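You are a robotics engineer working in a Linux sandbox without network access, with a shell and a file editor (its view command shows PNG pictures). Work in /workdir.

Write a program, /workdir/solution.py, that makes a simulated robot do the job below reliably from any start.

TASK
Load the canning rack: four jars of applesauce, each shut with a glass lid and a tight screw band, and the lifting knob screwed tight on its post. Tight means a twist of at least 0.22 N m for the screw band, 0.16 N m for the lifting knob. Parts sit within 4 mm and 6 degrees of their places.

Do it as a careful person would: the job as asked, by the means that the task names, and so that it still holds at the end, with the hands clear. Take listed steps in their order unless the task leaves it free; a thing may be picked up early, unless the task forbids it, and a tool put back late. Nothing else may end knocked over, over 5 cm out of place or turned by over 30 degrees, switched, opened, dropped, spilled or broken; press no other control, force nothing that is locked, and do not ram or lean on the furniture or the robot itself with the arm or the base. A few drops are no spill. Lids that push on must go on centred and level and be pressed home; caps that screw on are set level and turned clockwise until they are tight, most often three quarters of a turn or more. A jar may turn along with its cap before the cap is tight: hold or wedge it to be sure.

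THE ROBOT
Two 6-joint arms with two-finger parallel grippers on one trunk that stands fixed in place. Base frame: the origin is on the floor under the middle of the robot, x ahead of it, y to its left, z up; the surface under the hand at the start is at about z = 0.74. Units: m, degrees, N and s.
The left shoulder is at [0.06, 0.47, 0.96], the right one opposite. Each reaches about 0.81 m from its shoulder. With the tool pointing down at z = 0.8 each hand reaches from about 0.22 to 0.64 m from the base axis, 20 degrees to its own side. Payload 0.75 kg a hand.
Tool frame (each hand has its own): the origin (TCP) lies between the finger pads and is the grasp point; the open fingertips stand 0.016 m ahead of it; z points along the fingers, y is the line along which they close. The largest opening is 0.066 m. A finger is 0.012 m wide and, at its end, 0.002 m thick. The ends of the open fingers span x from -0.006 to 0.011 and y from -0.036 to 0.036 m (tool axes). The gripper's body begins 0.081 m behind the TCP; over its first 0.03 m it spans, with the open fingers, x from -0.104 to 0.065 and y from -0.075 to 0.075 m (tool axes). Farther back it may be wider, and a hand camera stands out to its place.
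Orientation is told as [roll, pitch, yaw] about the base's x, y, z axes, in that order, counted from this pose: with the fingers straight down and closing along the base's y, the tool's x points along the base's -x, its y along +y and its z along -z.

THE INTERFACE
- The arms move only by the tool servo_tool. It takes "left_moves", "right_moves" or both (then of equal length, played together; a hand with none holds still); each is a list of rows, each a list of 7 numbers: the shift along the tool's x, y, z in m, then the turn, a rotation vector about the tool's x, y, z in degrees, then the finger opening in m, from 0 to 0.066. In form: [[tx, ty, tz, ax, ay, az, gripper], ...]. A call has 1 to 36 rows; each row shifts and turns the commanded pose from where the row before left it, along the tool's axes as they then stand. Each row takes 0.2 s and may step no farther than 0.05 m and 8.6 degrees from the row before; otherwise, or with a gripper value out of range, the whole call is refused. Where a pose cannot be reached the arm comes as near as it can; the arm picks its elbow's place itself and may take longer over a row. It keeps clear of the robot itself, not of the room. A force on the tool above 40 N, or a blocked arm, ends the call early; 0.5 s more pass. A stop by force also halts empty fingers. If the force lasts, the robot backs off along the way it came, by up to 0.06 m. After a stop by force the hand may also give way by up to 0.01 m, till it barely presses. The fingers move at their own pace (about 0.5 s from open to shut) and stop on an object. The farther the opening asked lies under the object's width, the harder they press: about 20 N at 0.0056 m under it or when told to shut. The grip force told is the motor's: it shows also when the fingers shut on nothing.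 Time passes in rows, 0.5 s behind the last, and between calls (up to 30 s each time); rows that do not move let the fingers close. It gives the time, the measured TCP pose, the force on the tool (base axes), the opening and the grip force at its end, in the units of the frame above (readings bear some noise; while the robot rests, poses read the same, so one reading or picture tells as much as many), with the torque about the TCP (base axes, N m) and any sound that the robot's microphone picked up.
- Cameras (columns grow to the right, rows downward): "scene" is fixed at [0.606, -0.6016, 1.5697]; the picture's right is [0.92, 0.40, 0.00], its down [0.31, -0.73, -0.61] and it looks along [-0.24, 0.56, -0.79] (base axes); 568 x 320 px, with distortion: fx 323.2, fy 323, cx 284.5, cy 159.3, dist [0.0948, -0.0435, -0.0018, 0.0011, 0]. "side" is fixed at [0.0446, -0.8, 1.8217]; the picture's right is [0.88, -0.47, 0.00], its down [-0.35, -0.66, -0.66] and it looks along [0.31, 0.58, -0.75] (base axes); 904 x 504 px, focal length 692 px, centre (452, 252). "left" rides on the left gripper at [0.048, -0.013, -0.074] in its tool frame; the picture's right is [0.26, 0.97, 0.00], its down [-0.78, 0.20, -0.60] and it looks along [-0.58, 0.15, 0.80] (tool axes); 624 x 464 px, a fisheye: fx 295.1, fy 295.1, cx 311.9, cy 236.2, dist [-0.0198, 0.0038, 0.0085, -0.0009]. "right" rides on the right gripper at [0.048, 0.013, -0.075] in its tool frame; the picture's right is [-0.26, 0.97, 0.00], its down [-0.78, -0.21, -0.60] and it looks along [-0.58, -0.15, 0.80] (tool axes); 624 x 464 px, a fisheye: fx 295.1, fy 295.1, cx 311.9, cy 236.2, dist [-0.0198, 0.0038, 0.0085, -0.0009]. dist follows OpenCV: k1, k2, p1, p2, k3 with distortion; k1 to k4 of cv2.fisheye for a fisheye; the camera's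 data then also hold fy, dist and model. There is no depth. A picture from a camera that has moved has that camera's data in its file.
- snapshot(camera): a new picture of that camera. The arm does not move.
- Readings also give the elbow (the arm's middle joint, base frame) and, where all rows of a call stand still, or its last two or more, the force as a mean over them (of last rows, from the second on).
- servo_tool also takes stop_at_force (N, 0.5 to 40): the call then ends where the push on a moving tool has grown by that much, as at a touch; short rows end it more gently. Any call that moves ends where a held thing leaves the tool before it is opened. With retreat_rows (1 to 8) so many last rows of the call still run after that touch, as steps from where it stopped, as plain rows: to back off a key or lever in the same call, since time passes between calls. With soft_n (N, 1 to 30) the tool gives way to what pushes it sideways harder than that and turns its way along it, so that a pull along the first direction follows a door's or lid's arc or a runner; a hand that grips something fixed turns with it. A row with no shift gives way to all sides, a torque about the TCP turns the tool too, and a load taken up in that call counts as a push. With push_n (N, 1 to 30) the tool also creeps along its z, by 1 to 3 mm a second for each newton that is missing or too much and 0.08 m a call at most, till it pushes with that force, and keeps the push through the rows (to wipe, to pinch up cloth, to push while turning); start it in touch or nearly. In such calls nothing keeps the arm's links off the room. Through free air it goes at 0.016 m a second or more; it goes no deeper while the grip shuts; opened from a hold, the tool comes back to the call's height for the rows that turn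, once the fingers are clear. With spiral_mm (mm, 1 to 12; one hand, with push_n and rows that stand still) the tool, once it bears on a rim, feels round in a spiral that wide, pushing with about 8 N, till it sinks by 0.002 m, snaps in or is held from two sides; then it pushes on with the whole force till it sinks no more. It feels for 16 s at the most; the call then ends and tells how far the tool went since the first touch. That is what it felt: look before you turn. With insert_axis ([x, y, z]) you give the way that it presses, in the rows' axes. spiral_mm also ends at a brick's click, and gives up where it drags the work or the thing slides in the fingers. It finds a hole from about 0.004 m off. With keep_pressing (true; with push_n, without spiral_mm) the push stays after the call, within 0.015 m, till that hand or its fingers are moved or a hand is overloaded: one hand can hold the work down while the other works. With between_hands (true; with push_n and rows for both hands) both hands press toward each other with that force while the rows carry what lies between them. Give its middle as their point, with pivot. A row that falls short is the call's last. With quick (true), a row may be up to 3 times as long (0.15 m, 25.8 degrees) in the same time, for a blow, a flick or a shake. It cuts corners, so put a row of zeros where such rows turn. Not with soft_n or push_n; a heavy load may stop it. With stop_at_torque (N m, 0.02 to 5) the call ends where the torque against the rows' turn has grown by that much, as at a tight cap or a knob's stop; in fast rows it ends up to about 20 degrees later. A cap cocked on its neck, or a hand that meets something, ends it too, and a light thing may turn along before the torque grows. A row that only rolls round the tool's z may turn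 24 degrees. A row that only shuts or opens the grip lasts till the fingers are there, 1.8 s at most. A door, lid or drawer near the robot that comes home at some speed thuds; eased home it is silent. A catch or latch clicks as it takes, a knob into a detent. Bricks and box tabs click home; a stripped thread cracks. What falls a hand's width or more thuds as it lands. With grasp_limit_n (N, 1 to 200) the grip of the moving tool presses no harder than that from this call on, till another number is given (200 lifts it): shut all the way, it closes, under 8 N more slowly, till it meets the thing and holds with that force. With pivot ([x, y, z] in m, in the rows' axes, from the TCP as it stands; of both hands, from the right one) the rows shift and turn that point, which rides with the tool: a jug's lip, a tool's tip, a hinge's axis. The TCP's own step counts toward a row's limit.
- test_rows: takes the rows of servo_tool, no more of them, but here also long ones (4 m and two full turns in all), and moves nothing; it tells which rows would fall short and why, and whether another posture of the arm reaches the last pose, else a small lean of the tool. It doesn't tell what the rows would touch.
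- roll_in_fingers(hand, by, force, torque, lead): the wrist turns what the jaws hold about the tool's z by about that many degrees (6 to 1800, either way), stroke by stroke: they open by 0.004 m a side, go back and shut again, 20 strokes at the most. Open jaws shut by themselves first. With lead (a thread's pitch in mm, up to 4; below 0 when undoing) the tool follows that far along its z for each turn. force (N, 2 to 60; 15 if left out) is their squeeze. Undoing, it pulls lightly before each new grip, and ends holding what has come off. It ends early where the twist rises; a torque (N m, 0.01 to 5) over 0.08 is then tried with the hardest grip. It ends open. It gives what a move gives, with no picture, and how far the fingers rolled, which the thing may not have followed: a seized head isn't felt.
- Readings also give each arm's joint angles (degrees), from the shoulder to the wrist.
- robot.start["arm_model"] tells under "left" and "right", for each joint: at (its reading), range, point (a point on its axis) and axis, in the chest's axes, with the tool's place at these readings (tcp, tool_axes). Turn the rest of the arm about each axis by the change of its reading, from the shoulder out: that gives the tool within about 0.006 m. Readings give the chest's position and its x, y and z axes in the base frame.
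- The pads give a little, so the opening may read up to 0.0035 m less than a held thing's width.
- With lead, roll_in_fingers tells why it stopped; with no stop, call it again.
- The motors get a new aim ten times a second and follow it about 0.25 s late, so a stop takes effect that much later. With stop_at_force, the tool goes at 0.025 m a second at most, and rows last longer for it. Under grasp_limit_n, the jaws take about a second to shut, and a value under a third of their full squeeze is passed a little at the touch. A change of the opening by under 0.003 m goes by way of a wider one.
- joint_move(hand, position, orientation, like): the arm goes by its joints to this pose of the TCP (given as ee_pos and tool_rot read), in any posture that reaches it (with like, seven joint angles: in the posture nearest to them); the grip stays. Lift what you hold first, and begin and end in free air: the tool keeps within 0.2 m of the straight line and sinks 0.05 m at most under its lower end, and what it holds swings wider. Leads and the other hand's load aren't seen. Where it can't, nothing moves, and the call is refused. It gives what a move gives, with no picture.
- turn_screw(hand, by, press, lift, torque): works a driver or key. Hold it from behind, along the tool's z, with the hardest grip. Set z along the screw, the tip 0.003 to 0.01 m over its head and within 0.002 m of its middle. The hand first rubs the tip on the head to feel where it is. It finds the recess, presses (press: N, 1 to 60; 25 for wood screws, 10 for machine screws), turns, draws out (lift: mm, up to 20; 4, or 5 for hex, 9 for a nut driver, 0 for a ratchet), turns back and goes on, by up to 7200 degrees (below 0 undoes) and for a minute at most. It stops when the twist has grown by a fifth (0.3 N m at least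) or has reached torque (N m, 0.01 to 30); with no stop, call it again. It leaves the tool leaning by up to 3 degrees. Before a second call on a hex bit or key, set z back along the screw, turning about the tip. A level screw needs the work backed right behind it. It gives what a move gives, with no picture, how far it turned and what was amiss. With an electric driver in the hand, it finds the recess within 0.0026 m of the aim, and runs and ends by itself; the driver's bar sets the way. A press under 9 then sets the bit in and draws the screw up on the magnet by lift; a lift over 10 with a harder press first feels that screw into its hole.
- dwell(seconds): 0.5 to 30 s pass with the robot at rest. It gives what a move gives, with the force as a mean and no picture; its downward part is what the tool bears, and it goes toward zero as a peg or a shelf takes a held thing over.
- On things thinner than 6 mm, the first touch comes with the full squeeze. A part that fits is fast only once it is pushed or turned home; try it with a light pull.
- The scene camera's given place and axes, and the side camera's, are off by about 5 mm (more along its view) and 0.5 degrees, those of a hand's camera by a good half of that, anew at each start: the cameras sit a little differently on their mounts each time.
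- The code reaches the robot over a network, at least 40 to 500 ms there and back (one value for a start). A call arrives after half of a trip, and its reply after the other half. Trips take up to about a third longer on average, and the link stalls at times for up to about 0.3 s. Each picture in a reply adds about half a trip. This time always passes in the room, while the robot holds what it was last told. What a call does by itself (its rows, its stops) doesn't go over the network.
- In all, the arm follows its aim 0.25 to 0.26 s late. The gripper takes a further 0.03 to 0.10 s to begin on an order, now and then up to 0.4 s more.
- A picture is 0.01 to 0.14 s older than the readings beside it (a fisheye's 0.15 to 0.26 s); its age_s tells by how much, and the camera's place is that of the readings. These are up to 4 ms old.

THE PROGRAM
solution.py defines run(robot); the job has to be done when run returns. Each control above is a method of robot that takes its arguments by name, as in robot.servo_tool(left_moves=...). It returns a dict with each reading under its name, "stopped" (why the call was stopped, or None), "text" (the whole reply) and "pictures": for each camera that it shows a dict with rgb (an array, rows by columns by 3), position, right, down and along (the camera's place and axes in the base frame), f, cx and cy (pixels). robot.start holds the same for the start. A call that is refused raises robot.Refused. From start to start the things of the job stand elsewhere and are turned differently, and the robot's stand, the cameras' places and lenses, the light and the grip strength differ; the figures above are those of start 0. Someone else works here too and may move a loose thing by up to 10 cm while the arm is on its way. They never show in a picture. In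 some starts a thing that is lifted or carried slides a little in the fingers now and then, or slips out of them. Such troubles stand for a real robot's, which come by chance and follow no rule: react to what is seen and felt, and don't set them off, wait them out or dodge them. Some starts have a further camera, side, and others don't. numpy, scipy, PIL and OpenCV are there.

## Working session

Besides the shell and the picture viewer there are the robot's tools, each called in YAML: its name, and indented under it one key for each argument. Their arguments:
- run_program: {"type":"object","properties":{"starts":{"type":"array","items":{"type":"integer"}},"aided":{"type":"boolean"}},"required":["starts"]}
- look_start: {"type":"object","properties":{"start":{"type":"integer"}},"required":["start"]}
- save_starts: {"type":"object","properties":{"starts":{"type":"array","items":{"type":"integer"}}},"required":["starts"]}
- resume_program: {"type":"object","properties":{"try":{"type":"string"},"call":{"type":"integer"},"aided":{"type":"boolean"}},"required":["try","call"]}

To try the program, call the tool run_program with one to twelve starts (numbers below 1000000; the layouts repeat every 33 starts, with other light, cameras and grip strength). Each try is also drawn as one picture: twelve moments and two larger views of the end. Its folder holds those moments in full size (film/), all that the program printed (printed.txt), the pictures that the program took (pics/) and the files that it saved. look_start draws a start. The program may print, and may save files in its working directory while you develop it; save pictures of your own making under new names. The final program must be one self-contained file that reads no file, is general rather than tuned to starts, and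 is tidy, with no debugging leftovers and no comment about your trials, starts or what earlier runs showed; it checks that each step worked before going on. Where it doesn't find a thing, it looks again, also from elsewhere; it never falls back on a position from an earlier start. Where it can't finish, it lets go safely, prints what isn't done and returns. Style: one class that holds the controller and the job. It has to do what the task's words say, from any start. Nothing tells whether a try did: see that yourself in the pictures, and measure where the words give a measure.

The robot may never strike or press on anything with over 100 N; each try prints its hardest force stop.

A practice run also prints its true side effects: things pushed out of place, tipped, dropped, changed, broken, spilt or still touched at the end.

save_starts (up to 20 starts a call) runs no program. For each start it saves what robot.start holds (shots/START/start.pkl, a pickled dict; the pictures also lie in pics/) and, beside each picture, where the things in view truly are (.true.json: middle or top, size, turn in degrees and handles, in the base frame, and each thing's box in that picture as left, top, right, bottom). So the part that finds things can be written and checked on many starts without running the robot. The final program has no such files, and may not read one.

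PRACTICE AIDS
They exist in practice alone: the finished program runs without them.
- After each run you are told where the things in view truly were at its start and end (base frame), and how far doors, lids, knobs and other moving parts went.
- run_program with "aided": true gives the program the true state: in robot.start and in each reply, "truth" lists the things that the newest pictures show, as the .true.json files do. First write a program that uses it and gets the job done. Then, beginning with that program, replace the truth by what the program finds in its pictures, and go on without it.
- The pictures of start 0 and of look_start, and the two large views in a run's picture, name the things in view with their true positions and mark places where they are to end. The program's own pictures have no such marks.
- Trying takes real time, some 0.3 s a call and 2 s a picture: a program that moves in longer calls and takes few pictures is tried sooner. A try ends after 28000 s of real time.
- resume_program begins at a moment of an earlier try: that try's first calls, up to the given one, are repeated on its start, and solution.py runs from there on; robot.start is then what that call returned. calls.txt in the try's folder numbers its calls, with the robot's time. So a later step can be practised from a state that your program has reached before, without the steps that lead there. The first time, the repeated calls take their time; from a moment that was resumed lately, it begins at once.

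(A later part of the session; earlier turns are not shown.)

run_program:
  starts: [165,168,171,174,177,180,183,186,189,192,194,196]
  aided: true

```text
start 165: the program ran to its end; ended at 860 s after 320 calls; force stops 0; side effects: none; picture: runs/036_start165/film.png
truly, at the start (base frame, m): canning rack middle [0.555, -0.006, 0.798], turned -89.0 degrees; preserving jar middle [0.496, 0.163, 0.774], turned 93.0 degrees; glass lid middle [0.356, -0.13, 0.754], turned 86.0 degrees; preserving jar middle [0.48, 0.255, 0.774], turned -150.0 degrees; glass lid middle [0.36, -0.336, 0.746], turned 152.0 degrees; preserving jar middle [0.593, 0.188, 0.774], turned -144.0 degrees; glass lid middle [0.531, -0.169, 0.754], turned -123.0 degrees; preserving jar middle [0.369, 0.178, 0.774], turned -113.0 degrees; glass lid middle [0.625, -0.167, 0.754], turned 90.0 degrees; screw band middle [0.323, -0.257, 0.75], turned -94.0 degrees; screw band middle [0.44, -0.27, 0.75], turned 87.0 degrees; screw band middle [0.529, -0.271, 0.75], turned -31.0 degrees; screw band middle [0.616, -0.289, 0.75], turned -93.0 degrees; lifting knob middle [0.367, -0.039, 0.757], turned 3.0 degrees; gear head middle [0.448, -0.385, 0.766], turned -90.0 degrees; lid board middle [0.508, -0.167, 0.744], turned 90.0 degrees
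truly, at the end (base frame, m): canning rack middle [0.555, -0.006, 0.798], turned -89.0 degrees; preserving jar middle [0.48, 0.171, 0.774], turned 43.0 degrees; glass lid middle [0.356, -0.13, 0.754], turned 86.0 degrees; preserving jar middle [0.48, 0.255, 0.774], turned -150.0 degrees; glass lid middle [0.429, -0.137, 0.778], turned 23.0 degrees; preserving jar middle [0.593, 0.188, 0.774], turned -144.0 degrees; glass lid middle [0.531, -0.169, 0.754], turned -123.0 degrees; preserving jar middle [0.425, -0.102, 0.772], turned 122.0 degrees; glass lid middle [0.625, -0.167, 0.754], turned 91.0 degrees; screw band middle [0.323, -0.257, 0.75], turned -94.0 degrees; screw band middle [0.429, -0.136, 0.777], turned -158.0 degrees; screw band middle [0.529, -0.271, 0.75], turned -31.0 degrees; screw band middle [0.616, -0.289, 0.75], turned -93.0 degrees; lifting knob middle [0.346, 0.039, 0.757], turned 0.0 degrees; lid board middle [0.508, -0.168, 0.744], turned 90.0 degrees; leaflet middle [0.828, -0.023, 0.873], turned -88.0 degrees
END [] calls 320 troubles 0

start 168: the program ran to its end; ended at 1473 s after 627 calls; force stops 0; side effects: none; picture: runs/036_start168/film.png
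truly, at the start (base frame, m): canning rack middle [0.484, 0.056, 0.798], turned -97.0 degrees; preserving jar middle [0.429, 0.323, 0.774], turned 13.0 degrees; glass lid middle [0.296, -0.083, 0.751], turned 150.0 degrees; preserving jar middle [0.325, 0.277, 0.774], turned 32.0 degrees; glass lid middle [0.32, 0.024, 0.746], turned -4.0 degrees; preserving jar middle [0.531, 0.227, 0.774], turned -173.0 degrees; glass lid middle [0.705, -0.237, 0.746], turned 96.0 degrees; preserving jar middle [0.545, 0.327, 0.774], turned 140.0 degrees; glass lid middle [0.575, -0.117, 0.754], turned 90.0 degrees; screw band middle [0.336, -0.201, 0.75], turned 78.0 degrees; screw band middle [0.315, -0.322, 0.75], turned 105.0 degrees; screw band middle [0.431, -0.253, 0.75], turned 177.0 degrees; screw band middle [0.582, -0.228, 0.75], turned 147.0 degrees; lifting knob middle [0.44, 0.222, 0.757], turned -128.0 degrees; gear head middle [0.398, -0.335, 0.766], turned -90.0 degrees; motor unit middle [0.508, -0.33, 0.8], turned -90.0 degrees
truly, at the end (base frame, m): canning rack middle [0.484, 0.056, 0.798], turned -97.0 degrees; preserving jar middle [0.429, 0.323, 0.774], turned 13.0 degrees; glass lid middle [0.296, -0.083, 0.751], turned 150.0 degrees; preserving jar middle [0.342, -0.228, 0.768], turned 84.0 degrees; glass lid middle [0.377, -0.232, 0.768], turned 84.0 degrees; preserving jar middle [0.531, 0.227, 0.774], turned -173.0 degrees; glass lid middle [0.705, -0.237, 0.746], turned 96.0 degrees; preserving jar middle [0.539, 0.329, 0.768], turned -167.0 degrees; glass lid middle [0.575, -0.117, 0.754], turned 90.0 degrees; screw band middle [0.376, -0.232, 0.768], turned 84.0 degrees; screw band middle [0.315, -0.322, 0.75], turned 105.0 degrees; screw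 band middle [0.431, -0.253, 0.75], turned 177.0 degrees; screw band middle [0.582, -0.228, 0.75], turned 147.0 degrees; lifting knob middle [0.118, 0.172, 0.064], turned 102.0 degrees; lid board middle [0.458, -0.117, 0.744], turned 90.0 degrees; leaflet middle [0.762, 0.036, 0.873], turned -96.0 degrees
END [] calls 627 troubles 2

start 171: the program ran to its end; ended at 1124 s after 398 calls; force stops 0; side effects: none; picture: runs/036_start171/film.png
truly, at the start (base frame, m): canning rack middle [0.523, 0.02, 0.798], turned -92.0 degrees; preserving jar middle [0.33, 0.23, 0.774], turned -49.0 degrees; glass lid middle [0.367, 0.01, 0.746], turned 127.0 degrees; preserving jar middle [0.472, 0.182, 0.774], turned -85.0 degrees; glass lid middle [0.42, -0.2, 0.754], turned -25.0 degrees; preserving jar middle [0.557, 0.179, 0.774], turned -103.0 degrees; glass lid middle [0.344, -0.068, 0.746], turned 101.0 degrees; preserving jar middle [0.644, 0.211, 0.774], turned 30.0 degrees; glass lid middle [0.569, -0.191, 0.754], turned -3.0 degrees; screw band middle [0.376, -0.293, 0.75], turned -72.0 degrees; screw band middle [0.639, -0.311, 0.75], turned -164.0 degrees; screw band middle [0.463, -0.287, 0.75], turned -168.0 degrees; screw band middle [0.552, -0.303, 0.75], turned 2.0 degrees; lifting knob middle [0.34, 0.131, 0.757], turned 71.0 degrees; gear head middle [0.448, -0.385, 0.766], turned -90.0 degrees; lid board middle [0.535, -0.175, 0.744], turned 96.0 degrees
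truly, at the end (base frame, m): canning rack middle [0.523, 0.02, 0.798], turned -92.0 degrees; preserving jar middle [0.376, 0.185, 0.774], turned -76.0 degrees; glass lid middle [0.367, 0.01, 0.746], turned 127.0 degrees; preserving jar middle [0.455, 0.235, 0.774], turned -160.0 degrees; glass lid middle [0.376, 0.184, 0.809], turned -6.0 degrees; preserving jar middle [0.557, 0.179, 0.774], turned -103.0 degrees; glass lid middle [0.344, -0.068, 0.746], turned 101.0 degrees; preserving jar middle [0.644, 0.211, 0.774], turned 30.0 degrees; glass lid middle [0.569, -0.191, 0.754], turned -3.0 degrees; screw band middle [0.376, 0.185, 0.808], turned -143.0 degrees; screw band middle [0.639, -0.311, 0.75], turned -164.0 degrees; screw band middle [0.463, -0.287, 0.75], turned -168.0 degrees; screw band middle [0.552, -0.303, 0.75], turned 2.0 degrees; lifting knob middle [0.382, 0.11, 0.757], turned 118.0 degrees; lid board middle [0.535, -0.175, 0.744], turned 96.0 degrees; leaflet middle [0.82, 0.05, 0.873], turned -89.0 degrees
END [] calls 398 troubles 0

start 174: the program ran to its end; ended at 735 s after 274 calls; force stops 0; side effects: can knob on the floor; picture: runs/036_start174/film.png
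truly, at the start (base frame, m): canning rack middle [0.508, 0.006, 0.798], turned -89.0 degrees; preserving jar middle [0.494, 0.188, 0.774], turned -92.0 degrees; glass lid middle [0.334, -0.19, 0.752], turned 19.0 degrees; preserving jar middle [0.343, 0.316, 0.774], turned -111.0 degrees; glass lid middle [0.32, -0.085, 0.746], turned 92.0 degrees; preserving jar middle [0.338, 0.008, 0.774], turned -52.0 degrees; glass lid middle [0.729, -0.297, 0.746], turned 155.0 degrees; preserving jar middle [0.588, 0.193, 0.774], turned -119.0 degrees; glass lid middle [0.646, -0.176, 0.753], turned -44.0 degrees; screw band middle [0.319, -0.314, 0.75], turned -161.0 degrees; screw band middle [0.413, -0.291, 0.75], turned -4.0 degrees; screw band middle [0.531, -0.287, 0.75], turned 86.0 degrees; screw band middle [0.615, -0.26, 0.75], turned -2.0 degrees; lifting knob middle [0.413, 0.188, 0.757], turned -64.0 degrees; lid board middle [0.491, -0.166, 0.744], turned 90.0 degrees; gear head middle [0.448, -0.385, 0.766], turned -90.0 degrees
truly, at the end (base frame, m): canning rack middle [0.508, 0.006, 0.798], turned -89.0 degrees; preserving jar middle [0.494, 0.188, 0.774], turned -92.0 degrees; glass lid middle [0.353, 0.018, 0.809], turned 49.0 degrees; preserving jar middle [0.17, 0.073, 0.08], turned 49.0 degrees; glass lid middle [0.32, -0.085, 0.746], turned 92.0 degrees; preserving jar middle [0.352, 0.018, 0.774], turned -36.0 degrees; glass lid middle [0.729, -0.297, 0.746], turned 155.0 degrees; preserving jar middle [0.588, 0.193, 0.774], turned -119.0 degrees; glass lid middle [0.646, -0.176, 0.753], turned -44.0 degrees; screw band middle [0.352, 0.018, 0.808], turned 155.0 degrees; screw band middle [0.413, -0.291, 0.75], turned -4.0 degrees; screw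 band middle [0.531, -0.287, 0.75], turned 86.0 degrees; screw band middle [0.615, -0.26, 0.75], turned -2.0 degrees; lifting knob middle [0.39, 0.397, 0.016], turned -143.0 degrees; lid board middle [0.491, -0.166, 0.744], turned 90.0 degrees; mashing paddle middle [0.405, -0.468, 0.757], turned 110.0 degrees
END ['x'] calls 274 troubles 0

start 177: the program ran to its end; ended at 1154 s after 466 calls; force stops 0; side effects: none; picture: runs/036_start177/film.png
truly, at the start (base frame, m): canning rack middle [0.516, 0.031, 0.798], turned -85.0 degrees; preserving jar middle [0.317, 0.091, 0.774], turned 43.0 degrees; glass lid middle [0.364, -0.241, 0.746], turned 126.0 degrees; preserving jar middle [0.415, 0.248, 0.774], turned 141.0 degrees; glass lid middle [0.469, -0.167, 0.754], turned 90.0 degrees; preserving jar middle [0.556, 0.212, 0.774], turned -92.0 degrees; glass lid middle [0.547, -0.167, 0.754], turned 90.0 degrees; preserving jar middle [0.593, 0.288, 0.774], turned -98.0 degrees; glass lid middle [0.625, -0.167, 0.754], turned 90.0 degrees; screw band middle [0.339, -0.351, 0.75], turned -2.0 degrees; screw band middle [0.453, -0.268, 0.75], turned 73.0 degrees; screw band middle [0.591, -0.25, 0.75], turned -89.0 degrees; screw band middle [0.733, -0.346, 0.75], turned 126.0 degrees; lifting knob middle [0.333, -0.083, 0.757], turned -67.0 degrees; gear head middle [0.448, -0.385, 0.766], turned -90.0 degrees; motor unit middle [0.558, -0.38, 0.8], turned -90.0 degrees
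truly, at the end (base frame, m): canning rack middle [0.516, 0.031, 0.798], turned -85.0 degrees; preserving jar middle [0.468, 0.17, 0.774], turned -145.0 degrees; glass lid middle [0.302, 0.225, 0.767], turned 180.0 degrees; preserving jar middle [0.302, 0.189, 0.768], turned 179.0 degrees; glass lid middle [0.469, -0.167, 0.754], turned 90.0 degrees; preserving jar middle [0.556, 0.212, 0.774], turned -92.0 degrees; glass lid middle [0.547, -0.167, 0.754], turned 90.0 degrees; preserving jar middle [0.593, 0.288, 0.774], turned -98.0 degrees; glass lid middle [0.625, -0.167, 0.754], turned 90.0 degrees; screw band middle [0.302, 0.223, 0.768], turned -1.0 degrees; screw band middle [0.453, -0.268, 0.75], turned 73.0 degrees; screw band middle [0.591, -0.25, 0.75], turned -89.0 degrees; screw band middle [0.733, -0.346, 0.75], turned 126.0 degrees; lifting knob middle [0.409, -0.053, 0.757], turned 58.0 degrees; lid board middle [0.508, -0.167, 0.744], turned 90.0 degrees; leaflet middle [0.786, 0.015, 0.873], turned -93.0 degrees
END [] calls 466 troubles 2

start 180: the program ran to its end; ended at 1255 s after 536 calls; force stops 0; side effects: none; picture: runs/036_start180/film.png
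truly, at the start (base frame, m): canning rack middle [0.516, 0.09, 0.798], turned -91.0 degrees; preserving jar middle [0.529, 0.283, 0.774], turned 104.0 degrees; glass lid middle [0.352, 0.02, 0.746], turned 152.0 degrees; preserving jar middle [0.355, 0.317, 0.774], turned 68.0 degrees; glass lid middle [0.659, -0.084, 0.753], turned 72.0 degrees; preserving jar middle [0.341, 0.209, 0.774], turned -131.0 degrees; glass lid middle [0.538, -0.12, 0.752], turned -38.0 degrees; preserving jar middle [0.642, 0.303, 0.774], turned -143.0 degrees; glass lid middle [0.704, -0.17, 0.746], turned -154.0 degrees; screw band middle [0.334, -0.26, 0.75], turned 80.0 degrees; screw band middle [0.427, -0.155, 0.75], turned -91.0 degrees; screw band middle [0.569, -0.202, 0.75], turned -1.0 degrees; screw band middle [0.729, -0.274, 0.75], turned 154.0 degrees; lifting knob middle [0.357, 0.108, 0.757], turned 154.0 degrees; gear head middle [0.448, -0.285, 0.766], turned -90.0 degrees; lid board middle [0.504, -0.074, 0.744], turned 90.0 degrees
truly, at the end (base frame, m): 
END [] calls 536 troubles 3

start 183: the program ran to its end; ended at 953 s after 402 calls; force stops 0; side effects: none; picture: runs/036_start183/film.png
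truly, at the start (base frame, m): canning rack middle [0.471, -0.042, 0.798], turned -91.0 degrees; preserving jar middle [0.362, 0.12, 0.774], turned 103.0 degrees; glass lid middle [0.311, -0.129, 0.746], turned -112.0 degrees; preserving jar middle [0.325, 0.218, 0.774], turned 24.0 degrees; glass lid middle [0.311, -0.386, 0.746], turned 103.0 degrees; preserving jar middle [0.472, 0.118, 0.774], turned -116.0 degrees; glass lid middle [0.497, -0.217, 0.754], turned 90.0 degrees; preserving jar middle [0.473, 0.206, 0.774], turned 5.0 degrees; glass lid middle [0.595, -0.212, 0.754], turned -116.0 degrees; screw band middle [0.296, -0.303, 0.75], turned -18.0 degrees; screw band middle [0.399, -0.323, 0.75], turned 173.0 degrees; screw band middle [0.56, -0.301, 0.75], turned 77.0 degrees; screw band middle [0.675, -0.311, 0.75], turned -76.0 degrees; lifting knob middle [0.294, -0.009, 0.757], turned 62.0 degrees; lid board middle [0.458, -0.217, 0.744], turned 90.0 degrees; gear head middle [0.398, -0.435, 0.766], turned -90.0 degrees
truly, at the end (base frame, m): canning rack middle [0.471, -0.042, 0.798], turned -91.0 degrees; preserving jar middle [0.379, 0.169, 0.768], turned -159.0 degrees; glass lid middle [0.311, -0.129, 0.746], turned -112.0 degrees; preserving jar middle [0.533, 0.203, 0.774], turned 166.0 degrees; glass lid middle [0.311, -0.386, 0.746], turned 103.0 degrees; preserving jar middle [0.472, 0.118, 0.774], turned -116.0 degrees; glass lid middle [0.394, 0.137, 0.768], turned -157.0 degrees; preserving jar middle [0.473, 0.206, 0.774], turned 5.0 degrees; glass lid middle [0.595, -0.212, 0.754], turned -116.0 degrees; screw band middle [0.296, -0.303, 0.75], turned -18.0 degrees; screw band middle [0.399, -0.323, 0.75], turned 173.0 degrees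; screw band middle [0.393, 0.138, 0.768], turned 24.0 degrees; screw band middle [0.675, -0.311, 0.75], turned -76.0 degrees; lifting knob middle [0.283, 0.176, 0.757], turned 79.0 degrees; lid board middle [0.458, -0.217, 0.744], turned 90.0 degrees; leaflet middle [0.75, -0.039, 0.873], turned -87.0 degrees
END [] calls 402 troubles 0

start 186: the program ran to its end; ended at 860 s after 321 calls; force stops 0; side effects: none; picture: runs/036_start186/film.png
truly, at the start (base frame, m): canning rack middle [0.559, 0.005, 0.798], turned -90.0 degrees; preserving jar middle [0.462, 0.19, 0.774], turned 114.0 degrees; glass lid middle [0.404, -0.157, 0.754], turned 89.0 degrees; preserving jar middle [0.349, 0.136, 0.774], turned 97.0 degrees; glass lid middle [0.553, -0.17, 0.754], turned 176.0 degrees; preserving jar middle [0.623, 0.192, 0.774], turned -124.0 degrees; glass lid middle [0.306, -0.131, 0.746], turned 55.0 degrees; preserving jar middle [0.62, 0.28, 0.774], turned -164.0 degrees; glass lid middle [0.755, -0.298, 0.746], turned -166.0 degrees; screw band middle [0.362, -0.26, 0.75], turned 74.0 degrees; screw band middle [0.298, 0.052, 0.75], turned -171.0 degrees; screw band middle [0.361, -0.377, 0.75], turned 92.0 degrees; screw band middle [0.661, -0.305, 0.75], turned -64.0 degrees; lifting knob middle [0.439, 0.27, 0.757], turned -176.0 degrees; gear head middle [0.448, -0.385, 0.766], turned -90.0 degrees; lid board middle [0.521, -0.159, 0.744], turned 89.0 degrees
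truly, at the end (base frame, m): canning rack middle [0.559, 0.005, 0.798], turned -90.0 degrees; preserving jar middle [0.462, 0.19, 0.774], turned 114.0 degrees; glass lid middle [0.404, -0.157, 0.754], turned 89.0 degrees; preserving jar middle [0.375, 0.08, 0.774], turned 170.0 degrees; glass lid middle [0.553, -0.17, 0.754], turned 176.0 degrees; preserving jar middle [0.623, 0.192, 0.774], turned -124.0 degrees; glass lid middle [0.306, -0.131, 0.746], turned 55.0 degrees; preserving jar middle [0.62, 0.28, 0.774], turned -164.0 degrees; glass lid middle [0.755, -0.298, 0.746], turned -166.0 degrees; screw band middle [0.362, -0.26, 0.75], turned 74.0 degrees; screw band middle [0.298, 0.052, 0.75], turned -171.0 degrees; screw band middle [0.361, -0.377, 0.75], turned 92.0 degrees; screw band middle [0.661, -0.305, 0.75], turned -64.0 degrees; lifting knob middle [0.339, 0.019, 0.757], turned 0.0 degrees; mashing paddle middle [0.405, -0.468, 0.757], turned 110.0 degrees; gear head middle [0.448, -0.385, 0.766], turned -90.0 degrees
Not done: x (the jar is not where it was)
END ['x'] calls 321 troubles 3

start 189: the program ran to its end; ended at 985 s after 354 calls; force stops 0; side effects: none; picture: runs/036_start189/film.png
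truly, at the start (base frame, m): canning rack middle [0.467, -0.043, 0.798], turned -90.0 degrees; preserving jar middle [0.443, 0.117, 0.774], turned 70.0 degrees; glass lid middle [0.409, -0.277, 0.746], turned 178.0 degrees; preserving jar middle [0.322, 0.193, 0.774], turned -169.0 degrees; glass lid middle [0.308, -0.011, 0.746], turned -175.0 degrees; preserving jar middle [0.583, 0.116, 0.774], turned -112.0 degrees; glass lid middle [0.297, -0.114, 0.746], turned 130.0 degrees; preserving jar middle [0.469, 0.216, 0.774], turned -118.0 degrees; glass lid middle [0.589, -0.439, 0.746], turned 98.0 degrees; screw band middle [0.31, -0.362, 0.75], turned 52.0 degrees; screw band middle [0.41, -0.36, 0.75], turned -48.0 degrees; screw band middle [0.522, -0.309, 0.75], turned -48.0 degrees; screw band middle [0.727, -0.322, 0.75], turned 70.0 degrees; lifting knob middle [0.292, 0.085, 0.757], turned -121.0 degrees; lid board middle [0.458, -0.217, 0.744], turned 90.0 degrees; gear head middle [0.398, -0.435, 0.766], turned -90.0 degrees
truly, at the end (base frame, m): canning rack middle [0.467, -0.043, 0.798], turned -90.0 degrees; preserving jar middle [0.299, -0.014, 0.774], turned -109.0 degrees; glass lid middle [0.409, -0.277, 0.746], turned 178.0 degrees; preserving jar middle [0.322, 0.193, 0.774], turned -168.0 degrees; glass lid middle [0.299, -0.014, 0.809], turned 93.0 degrees; preserving jar middle [0.583, 0.116, 0.774], turned -112.0 degrees; glass lid middle [0.297, -0.114, 0.746], turned 130.0 degrees; preserving jar middle [0.469, 0.216, 0.774], turned -118.0 degrees; glass lid middle [0.589, -0.439, 0.746], turned 98.0 degrees; screw band middle [0.299, -0.014, 0.808], turned -119.0 degrees; screw band middle [0.41, -0.36, 0.75], turned -48.0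 degrees; screw band middle [0.522, -0.309, 0.75], turned -48.0 degrees; screw band middle [0.727, -0.322, 0.75], turned 70.0 degrees; lifting knob middle [0.28, 0.081, 0.757], turned -115.0 degrees; lid board middle [0.458, -0.217, 0.744], turned 90.0 degrees; leaflet middle [0.751, -0.009, 0.873], turned -90.0 degrees
END [] calls 354 troubles 0

start 192: the program ran to its end; ended at 1229 s after 492 calls; force stops 0; side effects: none; picture: runs/036_start192/film.png
truly, at the start (base frame, m): canning rack middle [0.498, 0.116, 0.798], turned -91.0 degrees; preserving jar middle [0.457, 0.274, 0.774], turned 108.0 degrees; glass lid middle [0.396, -0.154, 0.746], turned -106.0 degrees; preserving jar middle [0.321, 0.336, 0.774], turned 108.0 degrees; glass lid middle [0.299, 0.029, 0.746], turned 55.0 degrees; preserving jar middle [0.428, 0.365, 0.774], turned 24.0 degrees; glass lid middle [0.657, -0.254, 0.746], turned -9.0 degrees; preserving jar middle [0.574, 0.313, 0.774], turned 171.0 degrees; glass lid middle [0.39, -0.072, 0.754], turned 22.0 degrees; screw band middle [0.3, -0.209, 0.75], turned 83.0 degrees; screw band middle [0.296, 0.144, 0.75], turned 72.0 degrees; screw band middle [0.48, -0.17, 0.75], turned 95.0 degrees; screw band middle [0.616, -0.182, 0.75], turned 90.0 degrees; lifting knob middle [0.313, 0.227, 0.757], turned -158.0 degrees; gear head middle [0.398, -0.285, 0.766], turned -90.0 degrees; motor unit middle [0.508, -0.28, 0.8], turned -90.0 degrees
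truly, at the end (base frame, m): canning rack middle [0.498, 0.116, 0.798], turned -91.0 degrees; preserving jar middle [0.508, 0.337, 0.774], turned 116.0 degrees; glass lid middle [0.396, -0.154, 0.746], turned -106.0 degrees; preserving jar middle [0.347, 0.303, 0.774], turned 81.0 degrees; glass lid middle [0.299, 0.029, 0.746], turned 55.0 degrees; preserving jar middle [0.463, -0.202, 0.768], turned -29.0 degrees; glass lid middle [0.657, -0.254, 0.746], turned -9.0 degrees; preserving jar middle [0.574, 0.313, 0.774], turned 171.0 degrees; glass lid middle [0.481, -0.171, 0.769], turned -26.0 degrees; screw band middle [0.3, -0.209, 0.75], turned 83.0 degrees; screw band middle [0.291, 0.141, 0.75], turned 71.0 degrees; screw band middle [0.479, -0.171, 0.769], turned 63.0 degrees; screw band middle [0.616, -0.182, 0.75], turned 90.0 degrees; lifting knob middle [0.332, 0.163, 0.757], turned -16.0 degrees; lid board middle [0.458, -0.067, 0.744], turned 90.0 degrees; leaflet middle [0.75, 0.167, 0.873], turned -82.0 degrees
END [] calls 492 troubles 2

start 194: the program ran to its end; ended at 1089 s after 476 calls; force stops 0; side effects: none; picture: runs/036_start194/film.png
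truly, at the start (base frame, m): canning rack middle [0.511, -0.029, 0.798], turned -81.0 degrees; preserving jar middle [0.598, 0.196, 0.774], turned 125.0 degrees; glass lid middle [0.287, -0.213, 0.754], turned 91.0 degrees; preserving jar middle [0.292, 0.216, 0.774], turned -79.0 degrees; glass lid middle [0.393, -0.299, 0.746], turned -91.0 degrees; preserving jar middle [0.387, 0.193, 0.774], turned -61.0 degrees; glass lid middle [0.667, -0.329, 0.746], turned 88.0 degrees; preserving jar middle [0.486, 0.19, 0.774], turned 107.0 degrees; glass lid middle [0.544, -0.235, 0.754], turned 5.0 degrees; screw band middle [0.287, -0.3, 0.75], turned 98.0 degrees; screw band middle [0.496, -0.354, 0.75], turned 94.0 degrees; screw band middle [0.319, -0.418, 0.75], turned -118.0 degrees; screw band middle [0.584, -0.377, 0.75], turned -161.0 degrees; lifting knob middle [0.316, 0.097, 0.757], turned -172.0 degrees; gear head middle [0.398, -0.435, 0.766], turned -90.0 degrees; lid board middle [0.404, -0.21, 0.744], turned 91.0 degrees
truly, at the end (base frame, m): canning rack middle [0.511, -0.029, 0.798], turned -81.0 degrees; preserving jar middle [0.598, 0.196, 0.774], turned 125.0 degrees; glass lid middle [0.287, -0.213, 0.754], turned 91.0 degrees; preserving jar middle [0.295, -0.113, 0.768], turned 148.0 degrees; glass lid middle [0.367, 0.016, 0.746], turned -15.0 degrees; preserving jar middle [0.387, 0.193, 0.774], turned -61.0 degrees; glass lid middle [0.667, -0.329, 0.746], turned 88.0 degrees; preserving jar middle [0.486, 0.19, 0.774], turned 107.0 degrees; glass lid middle [0.368, -0.108, 0.746], turned 29.0 degrees; screw band middle [0.287, -0.3, 0.75], turned 98.0 degrees; screw band middle [0.496, -0.354, 0.75], turned 94.0 degrees; screw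 band middle [0.319, -0.418, 0.75], turned -118.0 degrees; screw band middle [0.584, -0.377, 0.75], turned -161.0 degrees; lifting knob middle [0.305, 0.038, 0.757], turned -96.0 degrees; gear head middle [0.398, -0.435, 0.766], turned -90.0 degrees; mashing paddle middle [0.355, -0.518, 0.757], turned 110.0 degrees
Not done: x (the jar is not where it was)
END ['x'] calls 476 troubles 3

start 196: the program ran to its end; ended at 767 s after 323 calls; force stops 0; side effects: none; picture: runs/036_start196/film.png
truly, at the start (base frame, m): canning rack middle [0.485, 0.042, 0.798], turned -88.0 degrees; preserving jar middle [0.479, 0.233, 0.774], turned 93.0 degrees; glass lid middle [0.327, 0.027, 0.746], turned -161.0 degrees; preserving jar middle [0.351, 0.27, 0.774], turned -90.0 degrees; glass lid middle [0.311, -0.134, 0.754], turned 84.0 degrees; preserving jar middle [0.597, 0.232, 0.774], turned 57.0 degrees; glass lid middle [0.497, -0.117, 0.754], turned 90.0 degrees; preserving jar middle [0.325, 0.123, 0.774], turned -163.0 degrees; glass lid middle [0.6, -0.159, 0.752], turned 31.0 degrees; screw band middle [0.304, -0.291, 0.75], turned 157.0 degrees; screw band middle [0.323, -0.204, 0.75], turned -178.0 degrees; screw band middle [0.488, -0.227, 0.75], turned 83.0 degrees; screw band middle [0.627, -0.27, 0.75], turned -132.0 degrees; lifting knob middle [0.28, 0.234, 0.757], turned -111.0 degrees; motor unit middle [0.508, -0.33, 0.8], turned -90.0 degrees; gear head middle [0.398, -0.335, 0.766], turned -90.0 degrees
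truly, at the end (base frame, m): canning rack middle [0.485, 0.042, 0.798], turned -88.0 degrees; preserving jar middle [0.479, 0.233, 0.774], turned 93.0 degrees; glass lid middle [0.327, 0.027, 0.746], turned -161.0 degrees; preserving jar middle [0.351, 0.27, 0.774], turned -90.0 degrees; glass lid middle [0.311, -0.134, 0.754], turned 84.0 degrees; preserving jar middle [0.597, 0.232, 0.774], turned 57.0 degrees; glass lid middle [0.497, -0.117, 0.754], turned 90.0 degrees; preserving jar middle [0.338, 0.14, 0.774], turned 173.0 degrees; glass lid middle [0.6, -0.159, 0.752], turned 31.0 degrees; screw band middle [0.304, -0.291, 0.75], turned 157.0 degrees; screw band middle [0.323, -0.204, 0.75], turned -178.0 degrees; screw band middle [0.488, -0.227, 0.75], turned 83.0 degrees; screw band middle [0.627, -0.27, 0.75], turned -132.0 degrees; lifting knob middle [0.448, 0.346, 0.757], turned -170.0 degrees; mashing paddle middle [0.355, -0.418, 0.757], turned 110.0 degrees; gear head middle [0.398, -0.335, 0.766], turned -90.0 degrees
Not done: x (the jar is not where it was)
END ['x'] calls 323 troubles 3
```

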